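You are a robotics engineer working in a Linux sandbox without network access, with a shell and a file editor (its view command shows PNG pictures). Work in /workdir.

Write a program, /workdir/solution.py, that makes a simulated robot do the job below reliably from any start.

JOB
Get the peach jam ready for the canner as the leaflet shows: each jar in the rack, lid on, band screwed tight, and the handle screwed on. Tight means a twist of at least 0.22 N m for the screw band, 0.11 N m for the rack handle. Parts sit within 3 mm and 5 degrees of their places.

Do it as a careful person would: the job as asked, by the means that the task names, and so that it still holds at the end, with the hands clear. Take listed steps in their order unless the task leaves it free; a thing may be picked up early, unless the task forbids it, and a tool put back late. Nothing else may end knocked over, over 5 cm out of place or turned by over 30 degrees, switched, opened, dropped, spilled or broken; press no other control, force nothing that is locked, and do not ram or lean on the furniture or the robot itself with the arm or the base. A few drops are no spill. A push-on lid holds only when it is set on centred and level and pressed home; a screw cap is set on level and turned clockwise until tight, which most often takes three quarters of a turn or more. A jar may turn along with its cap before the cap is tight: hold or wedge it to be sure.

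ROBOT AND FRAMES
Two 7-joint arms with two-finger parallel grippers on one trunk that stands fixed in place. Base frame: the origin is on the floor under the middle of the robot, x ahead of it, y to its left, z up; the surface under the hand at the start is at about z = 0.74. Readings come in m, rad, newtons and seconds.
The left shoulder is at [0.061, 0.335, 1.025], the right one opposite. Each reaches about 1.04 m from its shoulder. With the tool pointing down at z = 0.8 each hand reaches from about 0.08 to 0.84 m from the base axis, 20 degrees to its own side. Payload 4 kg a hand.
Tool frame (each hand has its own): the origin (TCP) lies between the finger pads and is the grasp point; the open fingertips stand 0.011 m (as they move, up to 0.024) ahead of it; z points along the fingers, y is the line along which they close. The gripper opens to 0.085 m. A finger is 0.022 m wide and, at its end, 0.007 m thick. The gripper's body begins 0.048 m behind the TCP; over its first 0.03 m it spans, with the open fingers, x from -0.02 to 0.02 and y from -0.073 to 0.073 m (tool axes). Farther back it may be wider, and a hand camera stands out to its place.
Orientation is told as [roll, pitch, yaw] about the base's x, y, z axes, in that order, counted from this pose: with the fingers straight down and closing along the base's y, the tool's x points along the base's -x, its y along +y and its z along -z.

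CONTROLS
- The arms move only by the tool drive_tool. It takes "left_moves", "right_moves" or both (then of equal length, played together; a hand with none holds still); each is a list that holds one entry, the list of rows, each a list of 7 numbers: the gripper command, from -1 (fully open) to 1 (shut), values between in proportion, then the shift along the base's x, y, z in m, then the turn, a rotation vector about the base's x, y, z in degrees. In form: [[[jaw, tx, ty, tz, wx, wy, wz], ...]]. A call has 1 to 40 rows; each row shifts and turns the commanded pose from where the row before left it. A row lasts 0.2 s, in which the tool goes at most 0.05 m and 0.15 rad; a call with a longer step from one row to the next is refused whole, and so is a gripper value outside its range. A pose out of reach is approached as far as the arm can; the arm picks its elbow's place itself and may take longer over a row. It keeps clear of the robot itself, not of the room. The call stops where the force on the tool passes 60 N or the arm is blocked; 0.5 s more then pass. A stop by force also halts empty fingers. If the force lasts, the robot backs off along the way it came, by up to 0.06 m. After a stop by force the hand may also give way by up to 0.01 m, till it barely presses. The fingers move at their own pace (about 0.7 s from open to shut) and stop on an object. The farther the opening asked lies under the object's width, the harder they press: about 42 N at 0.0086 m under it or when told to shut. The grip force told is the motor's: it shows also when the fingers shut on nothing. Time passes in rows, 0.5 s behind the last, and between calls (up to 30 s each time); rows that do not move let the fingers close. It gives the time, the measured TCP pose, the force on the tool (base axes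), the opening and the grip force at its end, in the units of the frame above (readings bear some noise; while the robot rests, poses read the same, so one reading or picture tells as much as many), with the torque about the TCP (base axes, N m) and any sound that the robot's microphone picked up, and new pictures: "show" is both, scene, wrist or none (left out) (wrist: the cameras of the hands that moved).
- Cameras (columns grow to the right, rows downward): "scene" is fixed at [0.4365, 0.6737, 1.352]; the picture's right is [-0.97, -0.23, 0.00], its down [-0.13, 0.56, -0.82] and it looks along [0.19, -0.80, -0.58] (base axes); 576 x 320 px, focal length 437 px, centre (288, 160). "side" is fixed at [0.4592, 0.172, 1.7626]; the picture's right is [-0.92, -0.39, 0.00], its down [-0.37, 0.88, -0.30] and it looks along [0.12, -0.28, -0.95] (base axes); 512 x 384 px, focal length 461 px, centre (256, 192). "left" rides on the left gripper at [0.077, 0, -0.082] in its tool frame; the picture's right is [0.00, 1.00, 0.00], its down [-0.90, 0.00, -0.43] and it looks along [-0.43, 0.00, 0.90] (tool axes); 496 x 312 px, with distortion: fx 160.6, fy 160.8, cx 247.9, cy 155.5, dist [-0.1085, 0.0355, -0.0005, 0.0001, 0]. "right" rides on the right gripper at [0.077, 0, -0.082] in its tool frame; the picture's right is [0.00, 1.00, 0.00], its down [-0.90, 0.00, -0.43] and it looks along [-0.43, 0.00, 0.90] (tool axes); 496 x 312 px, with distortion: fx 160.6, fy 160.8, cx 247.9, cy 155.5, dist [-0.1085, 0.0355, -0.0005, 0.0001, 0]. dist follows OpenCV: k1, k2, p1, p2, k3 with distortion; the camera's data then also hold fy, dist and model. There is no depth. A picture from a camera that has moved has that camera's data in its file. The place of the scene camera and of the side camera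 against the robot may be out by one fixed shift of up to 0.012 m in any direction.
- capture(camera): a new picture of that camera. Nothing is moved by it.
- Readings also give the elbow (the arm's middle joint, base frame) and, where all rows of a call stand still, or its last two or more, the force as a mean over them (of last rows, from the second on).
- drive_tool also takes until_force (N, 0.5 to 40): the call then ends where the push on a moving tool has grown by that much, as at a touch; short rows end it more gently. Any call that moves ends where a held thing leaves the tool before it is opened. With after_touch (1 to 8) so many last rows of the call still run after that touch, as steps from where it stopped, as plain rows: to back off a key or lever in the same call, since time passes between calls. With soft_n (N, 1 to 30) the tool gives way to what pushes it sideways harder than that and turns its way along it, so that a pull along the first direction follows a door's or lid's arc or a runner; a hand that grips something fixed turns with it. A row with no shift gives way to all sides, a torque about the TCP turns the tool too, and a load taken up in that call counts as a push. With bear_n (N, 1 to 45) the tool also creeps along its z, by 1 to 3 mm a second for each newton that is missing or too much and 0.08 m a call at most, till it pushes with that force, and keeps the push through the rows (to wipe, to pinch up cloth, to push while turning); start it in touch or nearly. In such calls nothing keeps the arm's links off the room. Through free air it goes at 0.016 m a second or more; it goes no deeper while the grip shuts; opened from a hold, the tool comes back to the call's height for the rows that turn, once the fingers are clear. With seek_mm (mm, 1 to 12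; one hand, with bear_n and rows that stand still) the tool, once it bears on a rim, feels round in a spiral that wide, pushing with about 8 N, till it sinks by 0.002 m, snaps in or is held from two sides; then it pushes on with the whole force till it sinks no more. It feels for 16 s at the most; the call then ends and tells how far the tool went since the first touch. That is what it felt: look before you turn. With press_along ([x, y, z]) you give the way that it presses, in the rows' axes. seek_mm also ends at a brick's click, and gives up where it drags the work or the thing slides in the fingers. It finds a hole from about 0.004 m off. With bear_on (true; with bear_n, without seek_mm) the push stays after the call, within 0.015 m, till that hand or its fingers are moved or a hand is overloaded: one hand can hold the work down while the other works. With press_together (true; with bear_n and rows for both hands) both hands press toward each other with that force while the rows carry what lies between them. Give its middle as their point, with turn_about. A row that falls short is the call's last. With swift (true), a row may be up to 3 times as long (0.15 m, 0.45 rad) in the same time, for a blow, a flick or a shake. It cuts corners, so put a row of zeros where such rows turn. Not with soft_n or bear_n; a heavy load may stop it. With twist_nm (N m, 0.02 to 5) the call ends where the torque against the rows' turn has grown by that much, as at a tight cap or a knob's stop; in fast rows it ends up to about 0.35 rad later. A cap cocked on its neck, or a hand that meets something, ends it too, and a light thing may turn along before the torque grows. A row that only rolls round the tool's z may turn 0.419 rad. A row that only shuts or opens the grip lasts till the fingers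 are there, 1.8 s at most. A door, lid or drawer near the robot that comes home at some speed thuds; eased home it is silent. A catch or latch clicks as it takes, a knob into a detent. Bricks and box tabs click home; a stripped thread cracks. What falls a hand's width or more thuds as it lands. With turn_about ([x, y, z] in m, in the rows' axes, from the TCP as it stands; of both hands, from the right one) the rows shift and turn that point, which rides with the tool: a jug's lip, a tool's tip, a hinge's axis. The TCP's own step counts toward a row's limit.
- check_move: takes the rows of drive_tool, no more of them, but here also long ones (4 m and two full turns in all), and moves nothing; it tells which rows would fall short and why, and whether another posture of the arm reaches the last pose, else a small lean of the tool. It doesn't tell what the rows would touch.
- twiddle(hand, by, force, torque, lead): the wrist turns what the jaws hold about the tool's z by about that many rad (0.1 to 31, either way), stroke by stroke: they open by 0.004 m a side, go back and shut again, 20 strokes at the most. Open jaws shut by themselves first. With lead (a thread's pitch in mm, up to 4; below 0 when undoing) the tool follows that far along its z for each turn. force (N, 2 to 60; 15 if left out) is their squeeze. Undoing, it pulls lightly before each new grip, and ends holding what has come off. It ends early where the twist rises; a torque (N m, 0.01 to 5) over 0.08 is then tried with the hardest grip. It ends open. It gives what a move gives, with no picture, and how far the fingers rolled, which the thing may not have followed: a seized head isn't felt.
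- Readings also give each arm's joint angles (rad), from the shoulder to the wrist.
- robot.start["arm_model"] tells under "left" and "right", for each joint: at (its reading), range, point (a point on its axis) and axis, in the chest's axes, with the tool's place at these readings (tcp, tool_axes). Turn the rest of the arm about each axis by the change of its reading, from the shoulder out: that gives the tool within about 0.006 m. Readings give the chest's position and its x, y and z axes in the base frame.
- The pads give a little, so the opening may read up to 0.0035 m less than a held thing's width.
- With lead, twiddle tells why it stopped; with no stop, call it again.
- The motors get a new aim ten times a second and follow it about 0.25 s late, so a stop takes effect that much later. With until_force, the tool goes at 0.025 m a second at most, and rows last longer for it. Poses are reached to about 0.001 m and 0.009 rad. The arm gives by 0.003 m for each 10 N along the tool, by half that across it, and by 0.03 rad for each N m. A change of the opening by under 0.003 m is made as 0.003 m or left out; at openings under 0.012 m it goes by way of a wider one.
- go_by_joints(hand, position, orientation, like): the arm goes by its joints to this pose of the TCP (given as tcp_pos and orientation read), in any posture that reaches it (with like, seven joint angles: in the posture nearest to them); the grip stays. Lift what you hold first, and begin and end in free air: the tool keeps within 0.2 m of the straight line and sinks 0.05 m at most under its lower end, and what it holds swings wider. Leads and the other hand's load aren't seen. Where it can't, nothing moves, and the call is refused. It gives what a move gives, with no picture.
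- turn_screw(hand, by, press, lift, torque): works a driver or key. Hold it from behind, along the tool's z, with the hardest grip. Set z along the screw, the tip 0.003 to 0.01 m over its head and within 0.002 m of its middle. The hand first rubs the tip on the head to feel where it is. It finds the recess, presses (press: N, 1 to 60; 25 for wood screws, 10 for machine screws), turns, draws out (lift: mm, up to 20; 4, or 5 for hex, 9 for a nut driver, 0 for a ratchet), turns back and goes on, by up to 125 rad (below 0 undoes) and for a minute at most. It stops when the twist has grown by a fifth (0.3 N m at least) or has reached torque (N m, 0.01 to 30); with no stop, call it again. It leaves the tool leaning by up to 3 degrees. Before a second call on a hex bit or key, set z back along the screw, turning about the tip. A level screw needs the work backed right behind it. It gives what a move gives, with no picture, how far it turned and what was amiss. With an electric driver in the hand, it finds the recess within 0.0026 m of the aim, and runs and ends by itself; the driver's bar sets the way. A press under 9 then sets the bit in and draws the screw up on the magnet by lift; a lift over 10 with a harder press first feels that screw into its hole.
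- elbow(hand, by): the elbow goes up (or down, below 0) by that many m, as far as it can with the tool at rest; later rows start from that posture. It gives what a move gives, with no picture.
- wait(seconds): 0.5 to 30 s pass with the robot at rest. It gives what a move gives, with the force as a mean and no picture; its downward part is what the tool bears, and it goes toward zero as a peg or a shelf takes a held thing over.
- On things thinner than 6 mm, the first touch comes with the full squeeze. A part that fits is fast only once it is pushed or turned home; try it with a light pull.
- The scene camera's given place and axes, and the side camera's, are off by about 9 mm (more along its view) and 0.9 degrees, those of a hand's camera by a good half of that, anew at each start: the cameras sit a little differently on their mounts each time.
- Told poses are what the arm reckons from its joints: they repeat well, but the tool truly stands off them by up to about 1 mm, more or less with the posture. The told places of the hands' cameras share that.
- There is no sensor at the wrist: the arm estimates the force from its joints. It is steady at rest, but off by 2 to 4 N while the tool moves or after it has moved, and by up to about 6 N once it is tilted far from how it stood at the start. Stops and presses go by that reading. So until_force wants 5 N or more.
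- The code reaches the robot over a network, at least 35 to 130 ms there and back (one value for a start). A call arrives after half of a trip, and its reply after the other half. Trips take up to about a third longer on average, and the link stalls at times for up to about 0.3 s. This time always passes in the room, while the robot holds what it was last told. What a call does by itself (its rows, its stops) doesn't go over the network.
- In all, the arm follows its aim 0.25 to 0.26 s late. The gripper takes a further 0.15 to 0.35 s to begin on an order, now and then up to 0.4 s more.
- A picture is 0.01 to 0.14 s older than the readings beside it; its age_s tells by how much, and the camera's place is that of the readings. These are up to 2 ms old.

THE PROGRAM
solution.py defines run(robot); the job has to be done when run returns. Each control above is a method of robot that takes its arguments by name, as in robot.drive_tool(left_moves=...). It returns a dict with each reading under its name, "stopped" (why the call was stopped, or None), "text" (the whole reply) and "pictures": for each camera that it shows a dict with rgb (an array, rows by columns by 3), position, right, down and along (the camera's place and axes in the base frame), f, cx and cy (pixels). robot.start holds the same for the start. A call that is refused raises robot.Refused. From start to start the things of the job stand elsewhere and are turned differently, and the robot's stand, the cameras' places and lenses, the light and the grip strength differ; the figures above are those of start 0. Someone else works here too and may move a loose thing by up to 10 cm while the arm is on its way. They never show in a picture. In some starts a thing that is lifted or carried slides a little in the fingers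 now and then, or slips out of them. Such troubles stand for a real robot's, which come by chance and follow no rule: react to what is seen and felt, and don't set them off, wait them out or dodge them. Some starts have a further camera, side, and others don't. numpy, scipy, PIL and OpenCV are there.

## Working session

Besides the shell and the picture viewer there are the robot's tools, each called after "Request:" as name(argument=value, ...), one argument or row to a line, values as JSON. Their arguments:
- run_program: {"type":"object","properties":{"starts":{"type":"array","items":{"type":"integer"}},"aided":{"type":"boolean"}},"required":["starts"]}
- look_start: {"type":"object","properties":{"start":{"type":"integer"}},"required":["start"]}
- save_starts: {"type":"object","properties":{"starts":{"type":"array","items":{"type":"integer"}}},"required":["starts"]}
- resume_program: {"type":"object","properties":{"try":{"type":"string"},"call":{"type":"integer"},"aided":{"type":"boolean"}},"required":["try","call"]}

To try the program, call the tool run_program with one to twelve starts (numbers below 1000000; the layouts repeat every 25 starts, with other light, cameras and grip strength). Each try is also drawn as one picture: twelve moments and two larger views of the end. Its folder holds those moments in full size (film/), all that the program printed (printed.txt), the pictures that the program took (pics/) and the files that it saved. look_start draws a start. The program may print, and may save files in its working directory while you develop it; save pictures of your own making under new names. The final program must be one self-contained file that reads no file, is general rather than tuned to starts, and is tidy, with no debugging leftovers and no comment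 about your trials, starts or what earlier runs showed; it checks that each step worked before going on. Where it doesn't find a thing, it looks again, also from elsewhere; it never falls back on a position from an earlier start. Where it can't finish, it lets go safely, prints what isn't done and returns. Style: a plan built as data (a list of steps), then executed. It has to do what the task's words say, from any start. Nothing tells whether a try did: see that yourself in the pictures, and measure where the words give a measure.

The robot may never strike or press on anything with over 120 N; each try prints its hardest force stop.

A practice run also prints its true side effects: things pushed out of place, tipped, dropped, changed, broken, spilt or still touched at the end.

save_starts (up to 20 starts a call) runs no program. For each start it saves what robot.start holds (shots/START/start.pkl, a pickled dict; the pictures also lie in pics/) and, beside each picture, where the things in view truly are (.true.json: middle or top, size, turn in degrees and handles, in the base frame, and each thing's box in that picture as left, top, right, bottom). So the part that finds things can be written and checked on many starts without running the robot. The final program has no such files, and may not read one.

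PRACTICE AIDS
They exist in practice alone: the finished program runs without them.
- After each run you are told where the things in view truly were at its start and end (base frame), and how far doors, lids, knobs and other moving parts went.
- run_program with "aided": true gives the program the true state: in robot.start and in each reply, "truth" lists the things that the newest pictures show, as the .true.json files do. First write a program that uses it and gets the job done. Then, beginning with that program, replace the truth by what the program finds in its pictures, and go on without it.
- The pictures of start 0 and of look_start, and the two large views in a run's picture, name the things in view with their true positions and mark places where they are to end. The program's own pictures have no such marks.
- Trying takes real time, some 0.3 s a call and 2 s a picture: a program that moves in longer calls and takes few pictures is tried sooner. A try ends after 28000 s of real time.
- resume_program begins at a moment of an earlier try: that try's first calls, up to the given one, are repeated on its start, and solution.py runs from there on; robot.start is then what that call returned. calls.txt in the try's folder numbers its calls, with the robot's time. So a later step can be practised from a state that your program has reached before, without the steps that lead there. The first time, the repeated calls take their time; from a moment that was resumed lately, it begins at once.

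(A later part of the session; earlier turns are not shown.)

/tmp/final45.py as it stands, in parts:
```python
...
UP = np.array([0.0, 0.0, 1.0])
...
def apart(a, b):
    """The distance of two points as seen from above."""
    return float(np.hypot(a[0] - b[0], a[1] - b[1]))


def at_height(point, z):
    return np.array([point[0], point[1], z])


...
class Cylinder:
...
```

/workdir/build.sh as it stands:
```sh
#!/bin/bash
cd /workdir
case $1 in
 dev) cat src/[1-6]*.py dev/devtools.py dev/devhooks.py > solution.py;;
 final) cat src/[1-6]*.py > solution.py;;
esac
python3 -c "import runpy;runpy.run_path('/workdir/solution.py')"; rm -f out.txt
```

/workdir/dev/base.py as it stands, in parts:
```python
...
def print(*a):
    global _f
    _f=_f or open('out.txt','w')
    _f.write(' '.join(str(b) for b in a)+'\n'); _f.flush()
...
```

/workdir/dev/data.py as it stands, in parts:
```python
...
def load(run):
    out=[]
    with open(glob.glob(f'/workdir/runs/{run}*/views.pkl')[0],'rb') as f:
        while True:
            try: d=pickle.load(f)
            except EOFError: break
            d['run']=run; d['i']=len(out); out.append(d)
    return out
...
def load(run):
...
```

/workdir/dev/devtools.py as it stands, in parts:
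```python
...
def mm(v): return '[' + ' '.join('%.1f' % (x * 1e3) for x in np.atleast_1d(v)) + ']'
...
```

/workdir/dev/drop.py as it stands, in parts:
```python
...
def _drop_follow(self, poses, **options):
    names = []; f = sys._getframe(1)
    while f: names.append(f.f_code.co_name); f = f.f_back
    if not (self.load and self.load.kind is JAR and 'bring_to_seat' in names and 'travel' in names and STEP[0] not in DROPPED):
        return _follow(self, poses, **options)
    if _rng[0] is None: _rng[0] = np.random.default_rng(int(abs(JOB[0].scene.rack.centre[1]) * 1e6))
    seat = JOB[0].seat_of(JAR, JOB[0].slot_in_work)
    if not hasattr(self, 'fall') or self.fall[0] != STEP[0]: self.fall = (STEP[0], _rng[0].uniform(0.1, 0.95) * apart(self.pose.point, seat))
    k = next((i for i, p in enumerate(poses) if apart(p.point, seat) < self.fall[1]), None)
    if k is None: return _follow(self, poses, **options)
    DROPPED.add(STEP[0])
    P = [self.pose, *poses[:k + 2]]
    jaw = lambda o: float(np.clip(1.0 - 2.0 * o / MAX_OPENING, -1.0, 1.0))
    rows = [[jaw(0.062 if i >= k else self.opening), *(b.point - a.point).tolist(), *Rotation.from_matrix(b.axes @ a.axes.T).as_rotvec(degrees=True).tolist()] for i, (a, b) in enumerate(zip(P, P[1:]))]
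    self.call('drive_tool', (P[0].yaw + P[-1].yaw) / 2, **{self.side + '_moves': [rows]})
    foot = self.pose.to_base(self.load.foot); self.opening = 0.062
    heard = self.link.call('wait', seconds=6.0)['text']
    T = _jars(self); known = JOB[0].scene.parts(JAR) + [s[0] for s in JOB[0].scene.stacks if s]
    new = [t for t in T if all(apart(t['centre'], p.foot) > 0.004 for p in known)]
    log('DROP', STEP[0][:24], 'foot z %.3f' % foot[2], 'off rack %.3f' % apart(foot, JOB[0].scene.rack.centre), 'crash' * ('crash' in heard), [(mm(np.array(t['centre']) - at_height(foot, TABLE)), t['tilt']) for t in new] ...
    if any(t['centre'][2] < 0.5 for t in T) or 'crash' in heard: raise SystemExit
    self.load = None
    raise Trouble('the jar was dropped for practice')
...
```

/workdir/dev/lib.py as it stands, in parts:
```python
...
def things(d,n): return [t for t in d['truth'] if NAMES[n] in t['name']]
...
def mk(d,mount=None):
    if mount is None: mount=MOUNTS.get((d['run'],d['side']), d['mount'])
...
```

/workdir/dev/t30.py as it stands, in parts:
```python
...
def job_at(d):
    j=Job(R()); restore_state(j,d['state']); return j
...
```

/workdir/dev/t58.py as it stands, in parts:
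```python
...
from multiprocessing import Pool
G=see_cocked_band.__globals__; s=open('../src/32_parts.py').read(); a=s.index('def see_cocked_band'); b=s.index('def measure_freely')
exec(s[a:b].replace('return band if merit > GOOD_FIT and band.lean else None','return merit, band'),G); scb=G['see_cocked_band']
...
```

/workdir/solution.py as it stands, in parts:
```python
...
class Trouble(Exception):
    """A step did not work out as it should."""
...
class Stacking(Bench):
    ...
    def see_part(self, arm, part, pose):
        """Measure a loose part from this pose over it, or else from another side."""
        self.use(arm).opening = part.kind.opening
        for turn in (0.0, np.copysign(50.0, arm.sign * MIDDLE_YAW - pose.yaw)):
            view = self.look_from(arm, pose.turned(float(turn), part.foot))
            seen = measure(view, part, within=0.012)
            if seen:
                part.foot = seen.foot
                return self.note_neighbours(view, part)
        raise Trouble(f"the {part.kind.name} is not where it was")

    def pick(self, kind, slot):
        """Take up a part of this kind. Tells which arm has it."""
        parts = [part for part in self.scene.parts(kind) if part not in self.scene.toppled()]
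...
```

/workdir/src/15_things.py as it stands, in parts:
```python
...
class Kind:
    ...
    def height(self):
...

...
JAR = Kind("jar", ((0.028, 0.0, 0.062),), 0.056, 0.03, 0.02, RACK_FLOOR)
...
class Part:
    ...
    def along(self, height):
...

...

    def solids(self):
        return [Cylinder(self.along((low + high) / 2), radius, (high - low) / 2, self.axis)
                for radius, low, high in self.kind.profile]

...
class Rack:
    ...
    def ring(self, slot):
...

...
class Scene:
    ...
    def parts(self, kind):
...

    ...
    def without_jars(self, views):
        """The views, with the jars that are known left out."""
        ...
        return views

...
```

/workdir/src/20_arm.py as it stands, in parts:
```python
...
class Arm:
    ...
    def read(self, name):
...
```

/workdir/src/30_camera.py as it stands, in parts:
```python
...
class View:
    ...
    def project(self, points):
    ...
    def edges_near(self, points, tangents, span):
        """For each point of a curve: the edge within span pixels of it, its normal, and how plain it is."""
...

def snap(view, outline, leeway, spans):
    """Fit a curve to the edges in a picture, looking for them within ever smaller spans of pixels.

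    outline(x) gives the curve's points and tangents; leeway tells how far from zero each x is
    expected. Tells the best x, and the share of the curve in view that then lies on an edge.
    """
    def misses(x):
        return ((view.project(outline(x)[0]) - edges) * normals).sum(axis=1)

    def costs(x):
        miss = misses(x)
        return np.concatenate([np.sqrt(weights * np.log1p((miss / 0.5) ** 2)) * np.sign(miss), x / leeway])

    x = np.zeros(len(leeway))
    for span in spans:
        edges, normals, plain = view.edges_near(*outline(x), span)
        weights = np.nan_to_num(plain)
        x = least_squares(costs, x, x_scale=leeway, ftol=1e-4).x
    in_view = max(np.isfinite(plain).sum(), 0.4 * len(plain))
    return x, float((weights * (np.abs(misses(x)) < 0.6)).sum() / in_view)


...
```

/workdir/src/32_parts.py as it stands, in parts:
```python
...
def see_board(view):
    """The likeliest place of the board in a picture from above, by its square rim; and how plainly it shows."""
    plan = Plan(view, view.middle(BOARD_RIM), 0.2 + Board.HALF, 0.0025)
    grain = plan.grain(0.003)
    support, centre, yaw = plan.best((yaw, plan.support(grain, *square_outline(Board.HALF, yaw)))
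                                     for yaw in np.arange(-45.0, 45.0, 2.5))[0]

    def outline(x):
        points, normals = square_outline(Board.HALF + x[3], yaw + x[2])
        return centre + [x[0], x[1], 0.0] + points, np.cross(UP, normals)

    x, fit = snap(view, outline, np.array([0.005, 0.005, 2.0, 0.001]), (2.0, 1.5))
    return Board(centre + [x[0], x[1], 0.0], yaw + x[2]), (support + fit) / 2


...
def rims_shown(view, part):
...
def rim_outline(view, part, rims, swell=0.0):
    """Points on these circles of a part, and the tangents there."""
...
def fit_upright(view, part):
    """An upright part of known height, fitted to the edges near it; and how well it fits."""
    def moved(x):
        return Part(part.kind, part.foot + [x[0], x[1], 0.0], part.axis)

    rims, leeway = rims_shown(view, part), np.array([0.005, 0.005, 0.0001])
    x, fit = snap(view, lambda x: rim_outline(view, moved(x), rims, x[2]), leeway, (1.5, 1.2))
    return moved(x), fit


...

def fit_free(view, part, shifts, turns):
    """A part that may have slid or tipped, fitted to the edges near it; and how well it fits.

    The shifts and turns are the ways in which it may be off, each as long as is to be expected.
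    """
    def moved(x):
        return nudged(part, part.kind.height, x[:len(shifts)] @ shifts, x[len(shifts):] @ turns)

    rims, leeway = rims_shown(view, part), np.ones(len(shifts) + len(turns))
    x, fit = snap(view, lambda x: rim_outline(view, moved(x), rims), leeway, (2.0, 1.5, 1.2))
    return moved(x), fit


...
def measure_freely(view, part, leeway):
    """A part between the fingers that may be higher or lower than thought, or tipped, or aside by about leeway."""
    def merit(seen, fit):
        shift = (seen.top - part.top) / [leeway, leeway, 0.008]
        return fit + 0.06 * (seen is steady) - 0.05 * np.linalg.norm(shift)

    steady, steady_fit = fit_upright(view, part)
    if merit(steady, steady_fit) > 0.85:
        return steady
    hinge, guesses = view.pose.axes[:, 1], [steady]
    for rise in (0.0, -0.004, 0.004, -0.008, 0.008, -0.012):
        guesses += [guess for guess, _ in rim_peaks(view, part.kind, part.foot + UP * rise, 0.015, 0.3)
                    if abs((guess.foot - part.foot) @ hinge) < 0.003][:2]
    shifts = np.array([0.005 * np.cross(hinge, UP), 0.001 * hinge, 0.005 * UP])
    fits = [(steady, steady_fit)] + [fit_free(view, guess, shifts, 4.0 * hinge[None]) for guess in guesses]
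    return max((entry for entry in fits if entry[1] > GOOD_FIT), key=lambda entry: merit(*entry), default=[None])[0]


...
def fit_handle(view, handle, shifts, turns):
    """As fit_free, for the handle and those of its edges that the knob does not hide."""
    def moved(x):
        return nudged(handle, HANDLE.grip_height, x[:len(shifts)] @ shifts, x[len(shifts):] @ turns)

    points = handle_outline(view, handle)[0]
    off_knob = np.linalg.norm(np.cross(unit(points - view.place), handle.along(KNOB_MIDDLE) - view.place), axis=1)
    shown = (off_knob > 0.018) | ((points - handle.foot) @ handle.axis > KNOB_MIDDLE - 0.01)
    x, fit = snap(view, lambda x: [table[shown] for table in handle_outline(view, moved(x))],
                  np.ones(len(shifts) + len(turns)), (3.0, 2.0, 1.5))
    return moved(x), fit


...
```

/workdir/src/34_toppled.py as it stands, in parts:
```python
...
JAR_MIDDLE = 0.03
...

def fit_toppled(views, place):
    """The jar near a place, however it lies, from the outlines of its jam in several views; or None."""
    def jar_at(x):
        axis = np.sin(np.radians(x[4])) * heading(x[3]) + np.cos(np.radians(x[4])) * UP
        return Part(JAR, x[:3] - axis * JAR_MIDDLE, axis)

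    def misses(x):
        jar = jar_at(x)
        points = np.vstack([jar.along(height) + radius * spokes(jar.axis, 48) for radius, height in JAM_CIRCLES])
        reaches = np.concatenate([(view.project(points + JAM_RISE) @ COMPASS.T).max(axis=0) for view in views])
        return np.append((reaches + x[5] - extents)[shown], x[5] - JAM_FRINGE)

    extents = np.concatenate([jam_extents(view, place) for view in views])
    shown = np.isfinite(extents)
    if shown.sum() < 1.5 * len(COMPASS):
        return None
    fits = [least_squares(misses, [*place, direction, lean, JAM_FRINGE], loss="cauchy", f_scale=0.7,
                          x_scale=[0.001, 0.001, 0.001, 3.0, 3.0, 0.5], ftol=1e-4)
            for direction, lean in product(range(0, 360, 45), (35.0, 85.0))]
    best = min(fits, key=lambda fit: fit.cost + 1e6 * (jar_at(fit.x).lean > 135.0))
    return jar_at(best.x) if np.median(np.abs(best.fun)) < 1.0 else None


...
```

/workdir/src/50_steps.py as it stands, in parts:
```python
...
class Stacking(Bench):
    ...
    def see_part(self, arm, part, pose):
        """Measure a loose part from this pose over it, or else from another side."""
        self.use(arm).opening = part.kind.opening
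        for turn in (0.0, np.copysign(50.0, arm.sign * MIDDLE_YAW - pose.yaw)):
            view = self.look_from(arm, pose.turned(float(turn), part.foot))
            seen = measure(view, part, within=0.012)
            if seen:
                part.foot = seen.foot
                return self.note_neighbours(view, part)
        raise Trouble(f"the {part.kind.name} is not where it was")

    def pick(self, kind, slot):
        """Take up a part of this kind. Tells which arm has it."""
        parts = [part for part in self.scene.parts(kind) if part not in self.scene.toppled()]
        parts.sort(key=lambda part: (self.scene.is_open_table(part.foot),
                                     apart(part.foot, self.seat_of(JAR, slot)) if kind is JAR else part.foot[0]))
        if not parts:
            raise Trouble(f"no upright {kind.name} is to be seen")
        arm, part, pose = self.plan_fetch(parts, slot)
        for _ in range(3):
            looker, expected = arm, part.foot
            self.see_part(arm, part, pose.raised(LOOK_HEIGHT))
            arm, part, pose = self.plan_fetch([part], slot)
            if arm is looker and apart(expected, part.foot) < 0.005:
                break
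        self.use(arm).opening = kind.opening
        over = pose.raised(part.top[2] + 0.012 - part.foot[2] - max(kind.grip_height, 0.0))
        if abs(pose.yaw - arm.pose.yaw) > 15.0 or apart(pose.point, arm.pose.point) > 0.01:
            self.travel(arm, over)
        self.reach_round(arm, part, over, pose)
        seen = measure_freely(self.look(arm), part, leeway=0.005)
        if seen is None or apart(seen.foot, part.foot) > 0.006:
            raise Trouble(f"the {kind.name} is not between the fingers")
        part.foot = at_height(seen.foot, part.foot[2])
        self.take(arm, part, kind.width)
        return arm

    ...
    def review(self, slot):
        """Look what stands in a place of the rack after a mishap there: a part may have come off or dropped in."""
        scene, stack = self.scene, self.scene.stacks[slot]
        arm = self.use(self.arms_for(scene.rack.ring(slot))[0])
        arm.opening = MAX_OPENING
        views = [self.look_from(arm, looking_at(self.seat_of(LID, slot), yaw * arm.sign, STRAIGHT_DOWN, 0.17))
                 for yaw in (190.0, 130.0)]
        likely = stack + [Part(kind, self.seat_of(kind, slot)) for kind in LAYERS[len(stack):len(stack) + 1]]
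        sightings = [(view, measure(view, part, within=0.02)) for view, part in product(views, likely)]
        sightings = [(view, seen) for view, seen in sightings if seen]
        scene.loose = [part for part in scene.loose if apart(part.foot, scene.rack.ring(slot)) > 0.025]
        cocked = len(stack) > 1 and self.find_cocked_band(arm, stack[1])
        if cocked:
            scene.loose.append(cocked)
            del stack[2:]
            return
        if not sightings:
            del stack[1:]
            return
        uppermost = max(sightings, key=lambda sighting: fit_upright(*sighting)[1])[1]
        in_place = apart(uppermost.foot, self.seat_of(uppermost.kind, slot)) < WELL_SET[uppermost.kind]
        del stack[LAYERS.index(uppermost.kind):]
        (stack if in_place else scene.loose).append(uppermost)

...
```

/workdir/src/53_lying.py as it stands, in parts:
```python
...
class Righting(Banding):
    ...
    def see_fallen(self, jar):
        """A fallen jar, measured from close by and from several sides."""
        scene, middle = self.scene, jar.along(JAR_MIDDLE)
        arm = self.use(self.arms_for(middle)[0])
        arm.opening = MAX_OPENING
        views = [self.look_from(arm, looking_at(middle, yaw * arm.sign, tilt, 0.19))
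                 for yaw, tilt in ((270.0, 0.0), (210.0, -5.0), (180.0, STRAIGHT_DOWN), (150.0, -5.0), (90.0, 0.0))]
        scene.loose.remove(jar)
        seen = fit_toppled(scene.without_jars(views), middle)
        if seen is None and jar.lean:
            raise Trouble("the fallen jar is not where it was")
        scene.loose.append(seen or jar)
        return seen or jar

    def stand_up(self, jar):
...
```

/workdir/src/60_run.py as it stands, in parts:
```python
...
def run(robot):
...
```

```bash
cd /workdir && python3 - <<'EOF'
def sub(p,a,b):
    s=open(p).read(); assert s.count(a)==1,(p,a,s.count(a)); open(p,'w').write(s.replace(a,b))
p='src/30_camera.py'
sub(p,'''def snap(view, outline, leeway, spans):
    """Fit a curve to the edges in a picture, looking for them within ever smaller spans of pixels.

    outline(x) gives the curve's points and tangents; leeway tells how far from zero each x is
''','''def snap(views, outline, leeway, spans):
    """Fit a curve to the edges in some pictures, looking for them within ever smaller spans of pixels.

    outline(view, x) gives the curve's points and tangents; leeway tells how far from zero each x is
''')
sub(p,'''        return ((view.project(outline(x)[0]) - edges) * normals).sum(axis=1)
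''','''        return ((np.vstack([view.project(outline(view, x)[0]) for view in views]) - edges) * normals).sum(axis=1)
''')
sub(p,'''        edges, normals, plain = view.edges_near(*outline(x), span)
''','''        edges, normals, plain = map(np.concatenate, zip(*(view.edges_near(*outline(view, x), span) for view in views)))
''')
p='src/32_parts.py'
sub(p,'''    def outline(x):
        points, normals = square''','''    def outline(_, x):
        points, normals = square''')
sub(p,'snap(view, outline, np','snap([view], outline, np')
sub(p,'snap(view, lambda x: rim_outline(view, moved(x), rims, x[2])','snap([view], lambda _, x: rim_outline(view, moved(x), rims, x[2])')
sub(p,'''def fit_free(view, part, shifts, turns):''','''def fit_free(views, part, shifts, turns):''')
sub(p,'''    rims, leeway = rims_shown(view, part), np.ones(len(shifts) + len(turns))
    x, fit = snap(view, lambda x: rim_outline(view, moved(x), rims), leeway, (2.0, 1.5, 1.2))
''','''    x, fit = snap(views, lambda view, x: rim_outline(view, moved(x), rims_shown(view, part)),
                  np.ones(len(shifts) + len(turns)), (2.0, 1.5, 1.2))
''')
sub(p,'fit_free(view, guess, shifts','fit_free([view], guess, shifts')
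sub(p,'snap(view, lambda x: [table','snap([view], lambda _, x: [table')
p='src/34_toppled.py'
sub(p,'''def fit_toppled(views, place):''','''def fit_leaning(views, jar):
    """A jar that stands nearly upright, fitted to its rim; its outline alone tells too little of its height."""
    middle = jar.along(JAR_MIDDLE)
    guesses = [Part(JAR, middle - UP * drop - axis * JAR_MIDDLE, axis)
               for drop, axis in product((0.0, 0.004, 0.008, 0.012), (jar.axis, UP))]
    fits = [fit_free(views, guess, 0.004 * np.eye(3), 8.0 * np.eye(3)[:2]) for guess in guesses]
    return max(fits, key=lambda entry: entry[1])[0]


def fit_toppled(views, place):''')
EOF
cd dev; cat > t63.py <<'EOF'
from t30 import *
from multiprocessing import Pool
def one(run):
    D=load(run); out=[]
    G=[d for d in D if 'see_fallen' in d['tag'] or 'see_toppled' in d['tag']]
    for k in range(0,len(G)-4,5):
        g=G[k:k+5]; j=job_at(g[-1]); V=[mk(d,d['mount']) for d in g]
        mid=V[2].middle(0.77); jar=min(j.scene.parts(JAR),key=lambda p:apart(p.along(0.03),mid)); j.scene.loose.remove(jar)
        t=min(things(g[2],'jar'),key=lambda t:apart(t['centre'],jar.along(0.03)))
        if t['tilt']>50: continue
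        V=j.scene.without_jars(V); s=fit_toppled(V,jar.along(0.03))
        if s is None: out.append((run,'none')); continue
        t0=time.time(); r=fit_leaning(V,s)
        out.append((run[-3:],t['tilt'],round(s.lean),mm(s.along(.031)-t['centre']),'->',round(r.lean,1),mm(r.along(.031)-t['centre']),round(fit_free(V,r,0.001*np.eye(3),np.eye(3)[:2])[1],2),round(time.time()-t0,1)))
    return out
with Pool(2) as P:
    for r in sum(P.map(one,[r.split('/')[2] for r in sorted(glob.glob('../runs/04[78]_*/views.pkl'))]),[]): print(*r)
EOF
timeout 560 python3 t63.py
```

```text
t12 1 9 [-0.3 -1.8 10.9] -> 2.1 [0.4 -0.2 -0.4] 0.71 1.5
t14 2 13 [-0.0 0.4 11.5] -> 0.9 [-0.8 0.4 4.4] 0.49 3.6
t14 1 14 [0.8 0.3 11.6] -> 2.6 [1.3 1.4 0.6] 0.62 1.9
rt3 37 38 [-0.3 -0.1 -2.0] -> 39.3 [0.4 0.4 1.3] 0.63 1.8
t12 0 10 [-0.2 -0.2 11.1] -> 0.6 [-0.0 0.4 1.2] 0.77 1.4
t22 9 10 [-0.2 0.8 6.9] -> 12.1 [-0.2 -0.9 4.0] 0.65 1.4
t22 13 15 [0.8 1.5 7.3] -> 15.8 [-1.5 -0.2 2.8] 0.63 1.6
t22 0 2 [-0.5 -0.7 10.1] -> 3.9 [1.3 0.5 1.7] 0.71 1.2
rt3 47 49 [1.8 1.5 -2.5] -> 51.1 [0.5 1.3 0.7] 0.62 2.8
rt3 0 0 [-0.6 0.9 6.2] -> 3.1 [0.5 0.6 0.6] 0.77 1.6
rt3 0 2 [0.3 0.5 6.4] -> 2.8 [1.2 0.6 0.4] 0.81 1.4
rt5 7 13 [-1.4 0.6 9.7] -> 1.5 [-1.1 1.6 0.0] 0.75 1.4
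rt5 0 9 [-1.6 -0.1 13.9] -> 2.1 [-0.2 0.6 1.0] 0.79 1.4
rt5 0 8 [-1.3 -0.1 13.2] -> 3.7 [0.7 0.5 0.9] 0.78 1.5
rt5 0 7 [-1.2 -0.3 12.5] -> 2.1 [0.0 0.8 0.7] 0.75 1.4
rt5 0 8 [-1.1 -0.2 13.6] -> 2.8 [0.5 0.2 1.1] 0.79 1.3
rt5 0 8 [-1.1 -0.2 13.3] -> 1.6 [0.1 0.2 1.4] 0.79 1.5
rt5 0 8 [-1.0 -0.0 13.1] -> 1.5 [-0.6 0.3 1.0] 0.75 1.3
rt9 27 26 [0.3 2.7 1.4] -> 26.9 [-0.1 0.8 0.6] 0.65 1.5
rt9 1 3 [-0.4 0.7 6.2] -> 4.9 [1.6 -0.4 1.4] 0.68 2.3
rt9 0 4 [0.0 0.3 7.4] -> 2.5 [1.0 0.5 0.9] 0.81 1.1
```

```bash
cd /workdir && python3 - <<'EOF'
def sub(p,a,b):
    s=open(p).read(); assert s.count(a)==1,(p,a,s.count(a)); open(p,'w').write(s.replace(a,b))
p='src/34_toppled.py'
sub(p,'''    return max(fits, key=lambda entry: entry[1])[0]
''','''    seen = max(fits, key=lambda entry: entry[1])[0]
    return seen if seen.lean > 6.0 else Part(JAR, seen.top - UP * JAR.height)
''')
p='src/53_lying.py'
sub(p,'''        if seen is None and jar.lean:
            raise Trouble("the fallen jar is not where it was")
        scene.loose.append(seen or jar)
        return seen or jar
''','''        if seen:
            jar = fit_leaning(views, seen) if seen.lean < 30.0 else seen
        elif jar.lean:
            raise Trouble("the fallen jar is not where it was")
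        scene.loose.append(jar)
        return jar
''')
EOF
sed -i 's/np.random.default_rng(int(abs(JOB\[0\].scene.rack.centre\[1\]) \* 1e6))/np.random.default_rng(int(abs(JOB[0].scene.rack.centre[1]) * 1e6) + 0)/' dev/drop.py
./build.sh dev && cat dev/drop.py >> solution.py && python3 -c "import runpy;runpy.run_path('solution.py')"; rm -f out.txt; awk 'length>120{print FILENAME": "FNR": "length}' src/*.py
```

```text
(no output)
```

Request:
run_program(
  starts=[5,1,7,16,18],
  aided=true,
)

```text
start 5: the program ran to its end; ended at 893 s after 479 calls; force stops 0; side effects: none; picture: runs/049_start5/film.png
truly, at the start (base frame, m): small canning rack middle [0.599, -0.017, 0.757], turned -91.0 degrees; little peach jam jar middle [0.591, 0.249, 0.775], turned -88.0 degrees; flat canning lid middle [0.487, -0.222, 0.763], turned -90.0 degrees; little peach jam jar middle [0.594, 0.159, 0.775], turned -88.0 degrees; flat canning lid middle [0.487, -0.3, 0.763], turned -90.0 degrees; little peach jam jar middle [0.5, 0.246, 0.775], turned -88.0 degrees; flat canning lid middle [0.565, -0.222, 0.763], turned -90.0 degrees; little peach jam jar middle [0.503, 0.155, 0.775], turned -88.0 degrees; flat canning lid middle [0.565, -0.3, 0.763], turned -90.0 degrees; screw band middle [0.448, -0.475, 0.747], turned 1.0 degrees; screw band middle [0.565, -0.378, 0.755], turned -90.0 degrees; screw band middle [0.643, -0.222, 0.755], turned -90.0 degrees; screw band middle [0.643, -0.3, 0.755], turned -90.0 degrees; rack handle middle [0.71, -0.364, 0.757], turned 18.0 degrees; lid drying board middle [0.565, -0.3, 0.753], turned -90.0 degrees; blue enamel jar tray middle [0.547, 0.202, 0.745], turned -88.0 degrees
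truly, at the end (base frame, m): small canning rack middle [0.599, -0.018, 0.757], turned -91.0 degrees; little peach jam jar middle [0.641, 0.022, 0.78], turned -124.0 degrees; flat canning lid middle [0.487, -0.222, 0.763], turned -90.0 degrees; little peach jam jar middle [0.557, -0.06, 0.78], turned 57.0 degrees; flat canning lid middle [0.487, -0.3, 0.763], turned -90.0 degrees; little peach jam jar middle [0.558, 0.024, 0.78], turned 107.0 degrees; flat canning lid middle [0.565, -0.222, 0.763], turned -90.0 degrees; little peach jam jar middle [0.64, -0.061, 0.78], turned -114.0 degrees; flat canning lid middle [0.565, -0.3, 0.763], turned -90.0 degrees; screw band middle [0.448, -0.475, 0.747], turned 1.0 degrees; screw band middle [0.565, -0.378, 0.755], turned -90.0 degrees; screw band middle [0.643, -0.222, 0.755], turned -90.0 degrees; screw band middle [0.643, -0.3, 0.755], turned -90.0 degrees; rack handle middle [0.71, -0.364, 0.757], turned 18.0 degrees; water bottle middle [0.55, 0.66, 0.906], turned 90.0 degrees; lid drying board middle [0.565, -0.3, 0.753], turned -90.0 degrees
Trouble in 'set the far right jar in the rack': the jar was dropped for practice.
Trouble in 'set the near right jar in the rack': the jar was dropped for practice.
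Trouble in 'set the far left jar in the rack': the jar was dropped for practice.
Trouble in 'set the near left jar in the rack': the jar was dropped for practice.
The jars are ready for the canner.

start 1: the program ran to its end; ended at 724 s after 411 calls; force stops 0; side effects: none; picture: runs/049_start1/film.png
truly, at the start (base frame, m): small canning rack middle [0.648, 0.008, 0.757], turned -176.0 degrees; little peach jam jar middle [0.642, 0.29, 0.775], turned -93.0 degrees; flat canning lid middle [0.537, -0.172, 0.763], turned -90.0 degrees; little peach jam jar middle [0.637, 0.2, 0.775], turned -93.0 degrees; flat canning lid middle [0.537, -0.25, 0.763], turned -90.0 degrees; little peach jam jar middle [0.552, 0.296, 0.775], turned -93.0 degrees; flat canning lid middle [0.615, -0.172, 0.763], turned -90.0 degrees; little peach jam jar middle [0.546, 0.205, 0.775], turned -93.0 degrees; flat canning lid middle [0.615, -0.25, 0.763], turned -90.0 degrees; screw band middle [0.529, -0.432, 0.747], turned -13.0 degrees; screw band middle [0.615, -0.328, 0.755], turned -90.0 degrees; screw band middle [0.693, -0.172, 0.755], turned -90.0 degrees; screw band middle [0.693, -0.25, 0.755], turned -90.0 degrees; rack handle middle [0.693, -0.328, 0.805], turned -90.0 degrees; blue enamel jar tray middle [0.594, 0.248, 0.745], turned -93.0 degrees; lid drying board middle [0.615, -0.25, 0.753], turned -90.0 degrees
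truly, at the end (base frame, m): small canning rack middle [0.631, 0.008, 0.757], turned -175.0 degrees; little peach jam jar middle [0.67, 0.053, 0.78], turned -96.0 degrees; flat canning lid middle [0.537, -0.172, 0.763], turned -90.0 degrees; little peach jam jar middle [0.677, -0.031, 0.78], turned 17.0 degrees; flat canning lid middle [0.537, -0.25, 0.763], turned -90.0 degrees; little peach jam jar middle [0.586, 0.045, 0.78], turned -107.0 degrees; flat canning lid middle [0.615, -0.172, 0.763], turned -90.0 degrees; little peach jam jar middle [0.592, -0.038, 0.78], turned -105.0 degrees; flat canning lid middle [0.615, -0.25, 0.763], turned -90.0 degrees; screw band middle [0.529, -0.432, 0.747], turned -13.0 degrees; screw band middle [0.615, -0.328, 0.755], turned -90.0 degrees; screw band middle [0.693, -0.172, 0.755], turned -90.0 degrees; screw band middle [0.693, -0.25, 0.755], turned -90.0 degrees; rack handle middle [0.693, -0.328, 0.805], turned -90.0 degrees; water bottle middle [0.6, 0.71, 0.906], turned 90.0 degrees; pill dish middle [0.32, 0.73, 0.81], turned 0.0 degrees
Trouble in 'set the far right jar in the rack': the jar was dropped for practice.
Trouble in 'set the near right jar in the rack': the jar was dropped for practice.
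Trouble in 'set the far left jar in the rack': the jar has slipped from the left hand.
Trouble in 'set the far left jar in the rack': the jar was dropped for practice.
Trouble in 'set the near left jar in the rack': the jar was dropped for practice.
The jars are ready for the canner.

start 7: the program ran to its end; ended at 569 s after 329 calls; force stops 0; side effects: none; picture: runs/049_start7/film.png
truly, at the start (base frame, m): small canning rack middle [0.623, 0.023, 0.757], turned -95.0 degrees; little peach jam jar middle [0.6, 0.295, 0.775], turned -90.0 degrees; flat canning lid middle [0.487, -0.172, 0.763], turned -90.0 degrees; little peach jam jar middle [0.6, 0.205, 0.775], turned -90.0 degrees; flat canning lid middle [0.487, -0.25, 0.763], turned -90.0 degrees; little peach jam jar middle [0.51, 0.295, 0.775], turned -90.0 degrees; flat canning lid middle [0.565, -0.172, 0.763], turned -90.0 degrees; little peach jam jar middle [0.51, 0.205, 0.775], turned -90.0 degrees; flat canning lid middle [0.565, -0.25, 0.763], turned -90.0 degrees; screw band middle [0.665, -0.408, 0.747], turned -77.0 degrees; screw band middle [0.545, -0.341, 0.755], turned -72.0 degrees; screw band middle [0.643, -0.172, 0.755], turned -90.0 degrees; screw band middle [0.643, -0.25, 0.755], turned -90.0 degrees; rack handle middle [0.711, -0.272, 0.758], turned 46.0 degrees; lid drying board middle [0.565, -0.25, 0.753], turned -90.0 degrees; blue enamel jar tray middle [0.555, 0.25, 0.745], turned -90.0 degrees
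truly, at the end (base frame, m): small canning rack middle [0.624, 0.023, 0.757], turned -95.0 degrees; little peach jam jar middle [0.669, 0.06, 0.78], turned -118.0 degrees; flat canning lid middle [0.487, -0.172, 0.763], turned -90.0 degrees; little peach jam jar middle [0.662, -0.022, 0.78], turned -80.0 degrees; flat canning lid middle [0.487, -0.25, 0.763], turned -90.0 degrees; little peach jam jar middle [0.585, 0.069, 0.78], turned -107.0 degrees; flat canning lid middle [0.565, -0.172, 0.763], turned -90.0 degrees; little peach jam jar middle [0.579, -0.015, 0.78], turned -110.0 degrees; flat canning lid middle [0.565, -0.25, 0.763], turned -90.0 degrees; screw band middle [0.665, -0.408, 0.747], turned -77.0 degrees; screw band middle [0.545, -0.341, 0.755], turned -72.0 degrees; screw band middle [0.643, -0.172, 0.755], turned -90.0 degrees; screw band middle [0.643, -0.25, 0.755], turned -90.0 degrees; rack handle middle [0.711, -0.272, 0.758], turned 46.0 degrees; water bottle middle [0.55, 0.71, 0.906], turned 90.0 degrees; blue enamel jar tray middle [0.555, 0.25, 0.745], turned -90.0 degrees
Trouble in 'set the far right jar in the rack': the jar was dropped for practice.
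Trouble in 'set the near right jar in the rack': the jar was dropped for practice.
Trouble in 'set the far left jar in the rack': the jar was dropped for practice.
Trouble in 'set the near left jar in the rack': the jar was dropped for practice.
The jars are ready for the canner.

start 16: the program ran to its end; ended at 893 s after 492 calls; force stops 0; side effects: none; picture: runs/049_start16/film.png
truly, at the start (base frame, m): small canning rack middle [0.664, 0.126, 0.757], turned -96.0 degrees; little peach jam jar middle [0.65, 0.395, 0.775], turned -90.0 degrees; flat canning lid middle [0.537, -0.072, 0.763], turned -90.0 degrees; little peach jam jar middle [0.65, 0.305, 0.775], turned -90.0 degrees; flat canning lid middle [0.537, -0.15, 0.763], turned -90.0 degrees; little peach jam jar middle [0.56, 0.395, 0.775], turned -90.0 degrees; flat canning lid middle [0.615, -0.072, 0.763], turned -90.0 degrees; little peach jam jar middle [0.56, 0.305, 0.775], turned -90.0 degrees; flat canning lid middle [0.615, -0.15, 0.763], turned -90.0 degrees; screw band middle [0.56, -0.333, 0.747], turned -81.0 degrees; screw band middle [0.781, -0.231, 0.747], turned -160.0 degrees; screw band middle [0.693, -0.072, 0.755], turned -90.0 degrees; screw band middle [0.693, -0.15, 0.755], turned -90.0 degrees; rack handle middle [0.693, -0.228, 0.805], turned -90.0 degrees; lid drying board middle [0.615, -0.15, 0.753], turned -90.0 degrees; blue enamel jar tray middle [0.605, 0.35, 0.745], turned -90.0 degrees
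truly, at the end (base frame, m): small canning rack middle [0.629, 0.126, 0.757], turned -98.0 degrees; little peach jam jar middle [0.592, 0.172, 0.78], turned 0.0 degrees; flat canning lid middle [0.537, -0.072, 0.763], turned -90.0 degrees; little peach jam jar middle [0.665, 0.078, 0.78], turned -93.0 degrees; flat canning lid middle [0.537, -0.15, 0.763], turned -90.0 degrees; little peach jam jar middle [0.582, 0.089, 0.78], turned -61.0 degrees; flat canning lid middle [0.615, -0.072, 0.763], turned -90.0 degrees; little peach jam jar middle [0.676, 0.162, 0.78], turned 75.0 degrees; flat canning lid middle [0.615, -0.15, 0.763], turned -90.0 degrees; screw band middle [0.56, -0.333, 0.747], turned -81.0 degrees; screw band middle [0.781, -0.231, 0.747], turned -160.0 degrees; screw band middle [0.693, -0.072, 0.755], turned -90.0 degrees; screw band middle [0.693, -0.15, 0.755], turned -90.0 degrees; rack handle middle [0.693, -0.228, 0.805], turned -90.0 degrees; blue enamel jar tray middle [0.605, 0.35, 0.745], turned -90.0 degrees; lid middle [0.6, 0.81, 1.01], turned 90.0 degrees
Trouble in 'set the far right jar in the rack': the jar was dropped for practice.
Trouble in 'set the near right jar in the rack': the jar was dropped for practice.
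Trouble in 'set the far left jar in the rack': the jar was dropped for practice.
Trouble in 'set the near left jar in the rack': the jar was dropped for practice.
The jars are ready for the canner.

start 18: the program ran to its end; ended at 748 s after 424 calls; force stops 0; side effects: none; picture: runs/049_start18/film.png
truly, at the start (base frame, m): small canning rack middle [0.707, 0.141, 0.757], turned -77.0 degrees; little peach jam jar middle [0.696, 0.441, 0.775], turned -89.0 degrees; flat canning lid middle [0.607, -0.039, 0.763], turned -91.0 degrees; little peach jam jar middle [0.697, 0.351, 0.775], turned -89.0 degrees; flat canning lid middle [0.606, -0.117, 0.763], turned -91.0 degrees; little peach jam jar middle [0.605, 0.44, 0.775], turned -89.0 degrees; flat canning lid middle [0.685, -0.039, 0.763], turned -91.0 degrees; little peach jam jar middle [0.606, 0.349, 0.775], turned -89.0 degrees; flat canning lid middle [0.684, -0.117, 0.763], turned -91.0 degrees; screw band middle [0.505, -0.154, 0.747], turned -78.0 degrees; screw band middle [0.683, -0.195, 0.755], turned -91.0 degrees; screw band middle [0.763, -0.04, 0.755], turned -91.0 degrees; screw band middle [0.762, -0.118, 0.755], turned -91.0 degrees; rack handle middle [0.761, -0.196, 0.805], turned -91.0 degrees; blue enamel jar tray middle [0.651, 0.395, 0.745], turned -89.0 degrees; lid drying board middle [0.684, -0.117, 0.753], turned -91.0 degrees
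truly, at the end (base frame, m): small canning rack middle [0.672, 0.136, 0.757], turned -76.0 degrees; little peach jam jar middle [0.703, 0.187, 0.78], turned -69.0 degrees; flat canning lid middle [0.607, -0.039, 0.763], turned -91.0 degrees; little peach jam jar middle [0.723, 0.105, 0.78], turned -145.0 degrees; flat canning lid middle [0.606, -0.117, 0.763], turned -91.0 degrees; little peach jam jar middle [0.621, 0.165, 0.78], turned 54.0 degrees; flat canning lid middle [0.685, -0.039, 0.763], turned -91.0 degrees; little peach jam jar middle [0.644, 0.078, 0.79], turned -78.0 degrees; flat canning lid middle [0.684, -0.117, 0.763], turned -91.0 degrees; screw band middle [0.505, -0.154, 0.747], turned -78.0 degrees; screw band middle [0.683, -0.195, 0.755], turned -91.0 degrees; screw band middle [0.763, -0.04, 0.755], turned -91.0 degrees; screw band middle [0.762, -0.118, 0.755], turned -91.0 degrees; rack handle middle [0.761, -0.196, 0.805], turned -91.0 degrees; blue enamel jar tray middle [0.651, 0.396, 0.745], turned -89.0 degrees; water bottle middle [0.65, 0.86, 0.906], turned 90.0 degrees
Trouble in 'set the far right jar in the rack': the jar was dropped for practice.
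Trouble in 'set the far right jar in the rack': the jar is not between the fingers.
Trouble in 'set the far right jar in the rack': the jar is not between the fingers.
Trouble in 'set the near right jar in the rack': the jar was dropped for practice.
Trouble in 'set the far left jar in the rack': the jar was dropped for practice.
Trouble in 'set the near left jar in the rack': the jar was dropped for practice.
The jars are ready for the canner.
```

```bash
cd /workdir/runs; for s in 5 1 7 16 18; do echo "## $s"; grep -h "^DROP\|^TROUBLE\|^FALLEN\|^CARRY.*\(False\|top 0.8\)" 049_start$s/out.txt | grep -v "dropped for practice" | sed 's/\[(\x27place_jar.*//' | cut -c1-130 | sed 's/ set the.*foot z//' | tr '\n' ';' | sed 's/;DROP/\nDROP/g'; echo; done
```

```text
## 5
DROP 7 0.787 off rack 0.074  [('[-28.0 84.4 33.0]', 100)];FALLEN  lean 102 (100, '[-1.1 -0.5 1.5]');CARRY 3 True top 0.817 end 0.787;FALLEN  lean 101 (100, '[-1.2 -0.4 1.4]');FALLEN  lean 87 (90, '[-1.3 -0.4 2.5]')
DROP 8 0.787 off rack 0.060  [('[-2.5 -9.7 51.0]', 37)];FALLEN  lean 36 (37, '[-1.6 -2.1 -0.1]')
DROP 9 0.787 off rack 0.141  [('[-76.2 19.1 35.0]', 0)];FALLEN  lean 0 (0, '[-1.2 -0.1 0.6]')
DROP 10 0.787 off rack 0.074  [('[19.7 142.6 32.0]', 90)];FALLEN  lean 88 (90, '[-0.5 0.6 1.6]');
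## 1
DROP 7 0.787 off rack 0.066  [('[14.5 -21.8 52.0]', 51)];FALLEN  lean 54 (51, '[0.7 -0.7 -3.3]')
DROP 8 0.787 off rack 0.161  [('[0.1 26.3 38.0]', 8)];FALLEN  lean 10 (8, '[0.2 -0.1 0.7]');TROUBLE call 241 the jar has slipped from the left hand 
DROP 9 0.787 off rack 0.181  [('[-9.7 28.6 35.0]', 0)];FALLEN  lean 0 (0, '[-1.0 0.1 0.8]');CARRY 0 False top 0.787 end 0.787;CARRY 0 True top 0.836 end 0.836
DROP 10 0.787 off rack 0.253  [('[1.6 -6.1 35.0]', 0)];FALLEN  lean 0 (0, '[-0.9 0.2 0.9]');
## 7
DROP 7 0.786 off rack 0.099  [('[1.1 12.1 41.0]', 1)];FALLEN  lean 0 (1, '[0.4 -0.6 -0.2]')
DROP 8 0.787 off rack 0.059  [('[-0.3 0.1 40.0]', 0)]
DROP 9 0.787 off rack 0.093  [('[-2.8 18.1 37.0]', 18)];FALLEN  lean 17 (18, '[0.2 2.4 7.5]')
DROP 10 0.786 off rack 0.060  [('[-1.2 -6.8 50.0]', 18)];FALLEN  lean 17 (18, '[-1.0 -0.4 -0.5]');CARRY 1 False top 0.842 end 0.827;CARRY 1 True top 0.836 end 0.836;
## 16
DROP 7 0.787 off rack 0.118  [('[-0.1 0.3 38.0]', 21)];FALLEN  lean 22 (21, '[-0.1 -0.3 0.7]');CARRY 3 True top 0.802 end 0.787
DROP 8 0.787 off rack 0.105  [('[16.2 130.3 31.0]', 90)];FALLEN  lean 87 (90, '[-0.1 -1.2 0.9]');CARRY 2 True top 0.817 end 0.787;FALLEN  lean 86 (90, '[-0.5 -0.8 0.2]')
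DROP 9 0.787 off rack 0.087  [('[2.0 32.3 36.0]', 70)];FALLEN  lean 70 (70, '[-0.4 -0.1 -5.5]')
DROP 10 0.787 off rack 0.071  [('[81.2 117.6 32.0]', 90)];FALLEN  lean 86 (90, '[0.3 0.2 1.2]');
## 18
DROP 7 0.788 off rack 0.104  [('[-6.1 15.6 36.0]', 12)];FALLEN  lean 14 (12, '[-0.5 -0.2 1.9]');TROUBLE call 106 the jar is not between the fingers ;FALLEN  lean 14 (12, '[-0.6 -0.3 1.7]');TROUBLE call 148 the jar is not between the fingers ;FALLEN  lean 14 (12, '[-0.4 -0.2 1.6]')
DROP 8 0.788 off rack 0.047  [('[-1.2 -13.4 61.0]', 14)]
DROP 9 0.787 off rack 0.154  [('[-10.3 -7.7 37.0]', 15), ('[-55.3 -210.7 51.0]', 32)];FALLEN  lean 17 (15, '[-0.2 0.8 1.0]')
DROP 10 0.787 off rack 0.070  [('[-89.6 72.1 28.0]', 90), ('[24.4 -105.9 50.0]', 28)];FALLEN  lean 89 (90, '[0.0 0.5 0.7]');
```

```bash
cd /workdir && grep -n "measure\|review \|take " runs/049_start18/out.txt | sed -n '5,24p' | cut -c1-130; python3 - <<'EOF'
def sub(p,a,b):
    s=open(p).read(); assert s.count(a)==1,(p,a,s.count(a)); open(p,'w').write(s.replace(a,b))
p='src/15_things.py'
sub(p,'''    def solids(self):
        return [Cylinder(self.along((low + high) / 2)''','''    def shift_under(self, seen):
        """Take note of where the top is seen, but keep the height and lean that are known."""
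        self.foot = self.foot + at_height(seen.top - self.top, 0.0)

    def solids(self):
        return [Cylinder(self.along((low + high) / 2)''')
p='src/50_steps.py'
sub(p,'''                part.foot = seen.foot
                return self.note_neighbours''','''                part.shift_under(seen)
                return self.note_neighbours''')
sub(p,'''        if seen is None or apart(seen.foot, part.foot) > 0.006:
            raise Trouble(f"the {kind.name} is not between the fingers")
        part.foot = at_height(seen.foot, part.foot[2])
''','''        if seen is None or apart(seen.top, part.top) > 0.006:
            raise Trouble(f"the {kind.name} is not between the fingers")
        part.shift_under(seen)
''')
sub(p,'''        """Look what stands in a place of the rack after a mishap there: a part may have come off or dropped in."""
''','''        """Look what stands in a place of the rack after a mishap there: a part may have come off or dropped in.

        A jar that has dropped in counts as loose: from above it looks the same when it is caught on its ring.
        """
''')
sub(p,'''        in_place = apart(uppermost.foot,''','''        in_place = stack and apart(uppermost.foot,''')
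EOF
awk 'length>120{print FILENAME": "FNR": "length}' src/*.py; grep -n "in_place" src/50_steps.py
```

```text
15:     take left [696.5 351.4 744.0] [150.   0.   0.] w 0.0551
20:     measure review #21 jar 0.38 NONE, prior err [19.0 -146.3 4.0] lean 0/12
21:     measure review #22 jar 0.40 NONE, prior err [19.0 -146.3 4.0] lean 0/12
22:     review [] []
25:     measure see_part #33 jar 0.74 shift [-0.2 -0.9 0.0] err [-0.7 -1.1 1.9] lean 14/12
27:     measure_freely pick #34 jar 0.46 shift [3.0 7.7 -4.6] err [-0.1 1.3 -1.9] lean 3/12
30:     measure review #36 jar 0.38 NONE, prior err [19.7 -145.8 4.0] lean 0/12
31:     measure review #37 jar 0.42 NONE, prior err [19.7 -145.8 4.0] lean 0/12
32:     review [] []
35:     measure see_part #48 jar 0.41 NONE, prior err [-0.6 -0.3 1.7] lean 14/12
36:     measure see_part #49 jar 0.62 shift [-0.1 -0.5 0.0] err [-0.6 -0.7 1.7] lean 14/12
37:     measure_freely pick #50 jar 0.43 shift [1.0 6.0 -3.6] err [-1.1 -0.2 -1.1] lean 3/12
40:     measure review #52 jar 0.35 NONE, prior err [19.9 -145.9 4.0] lean 0/12
41:     measure review #53 jar 0.42 NONE, prior err [19.9 -145.9 4.0] lean 0/12
42:     review [] []
45:     measure see_part #64 jar 0.65 shift [0.4 -0.6 0.0] err [-0.1 -0.8 1.6] lean 14/12
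46:     measure_freely pick #65 jar 0.58 shift [0.4 3.5 -3.0] err [0.2 1.9 -1.2] lean 12/12
47:     take left [700.8 248.8 747.5] [80. -0.  0.] w 0.0551
49:     measure_freely line_up #67 jar 0.68 shift [-0.3 -0.7 -2.4] err [0.4 2.1 -0.0] lean 1/2
50:     measure_freely line_up #68 jar 0.68 shift [-0.0 -0.2 0.0] err [0.7 1.6 0.5] lean 0/2
262:        in_place = stack and apart(uppermost.foot, self.seat_of(uppermost.kind, slot)) < WELL_SET[uppermost.kind]
264:        (stack if in_place else scene.loose).append(uppermost)
```

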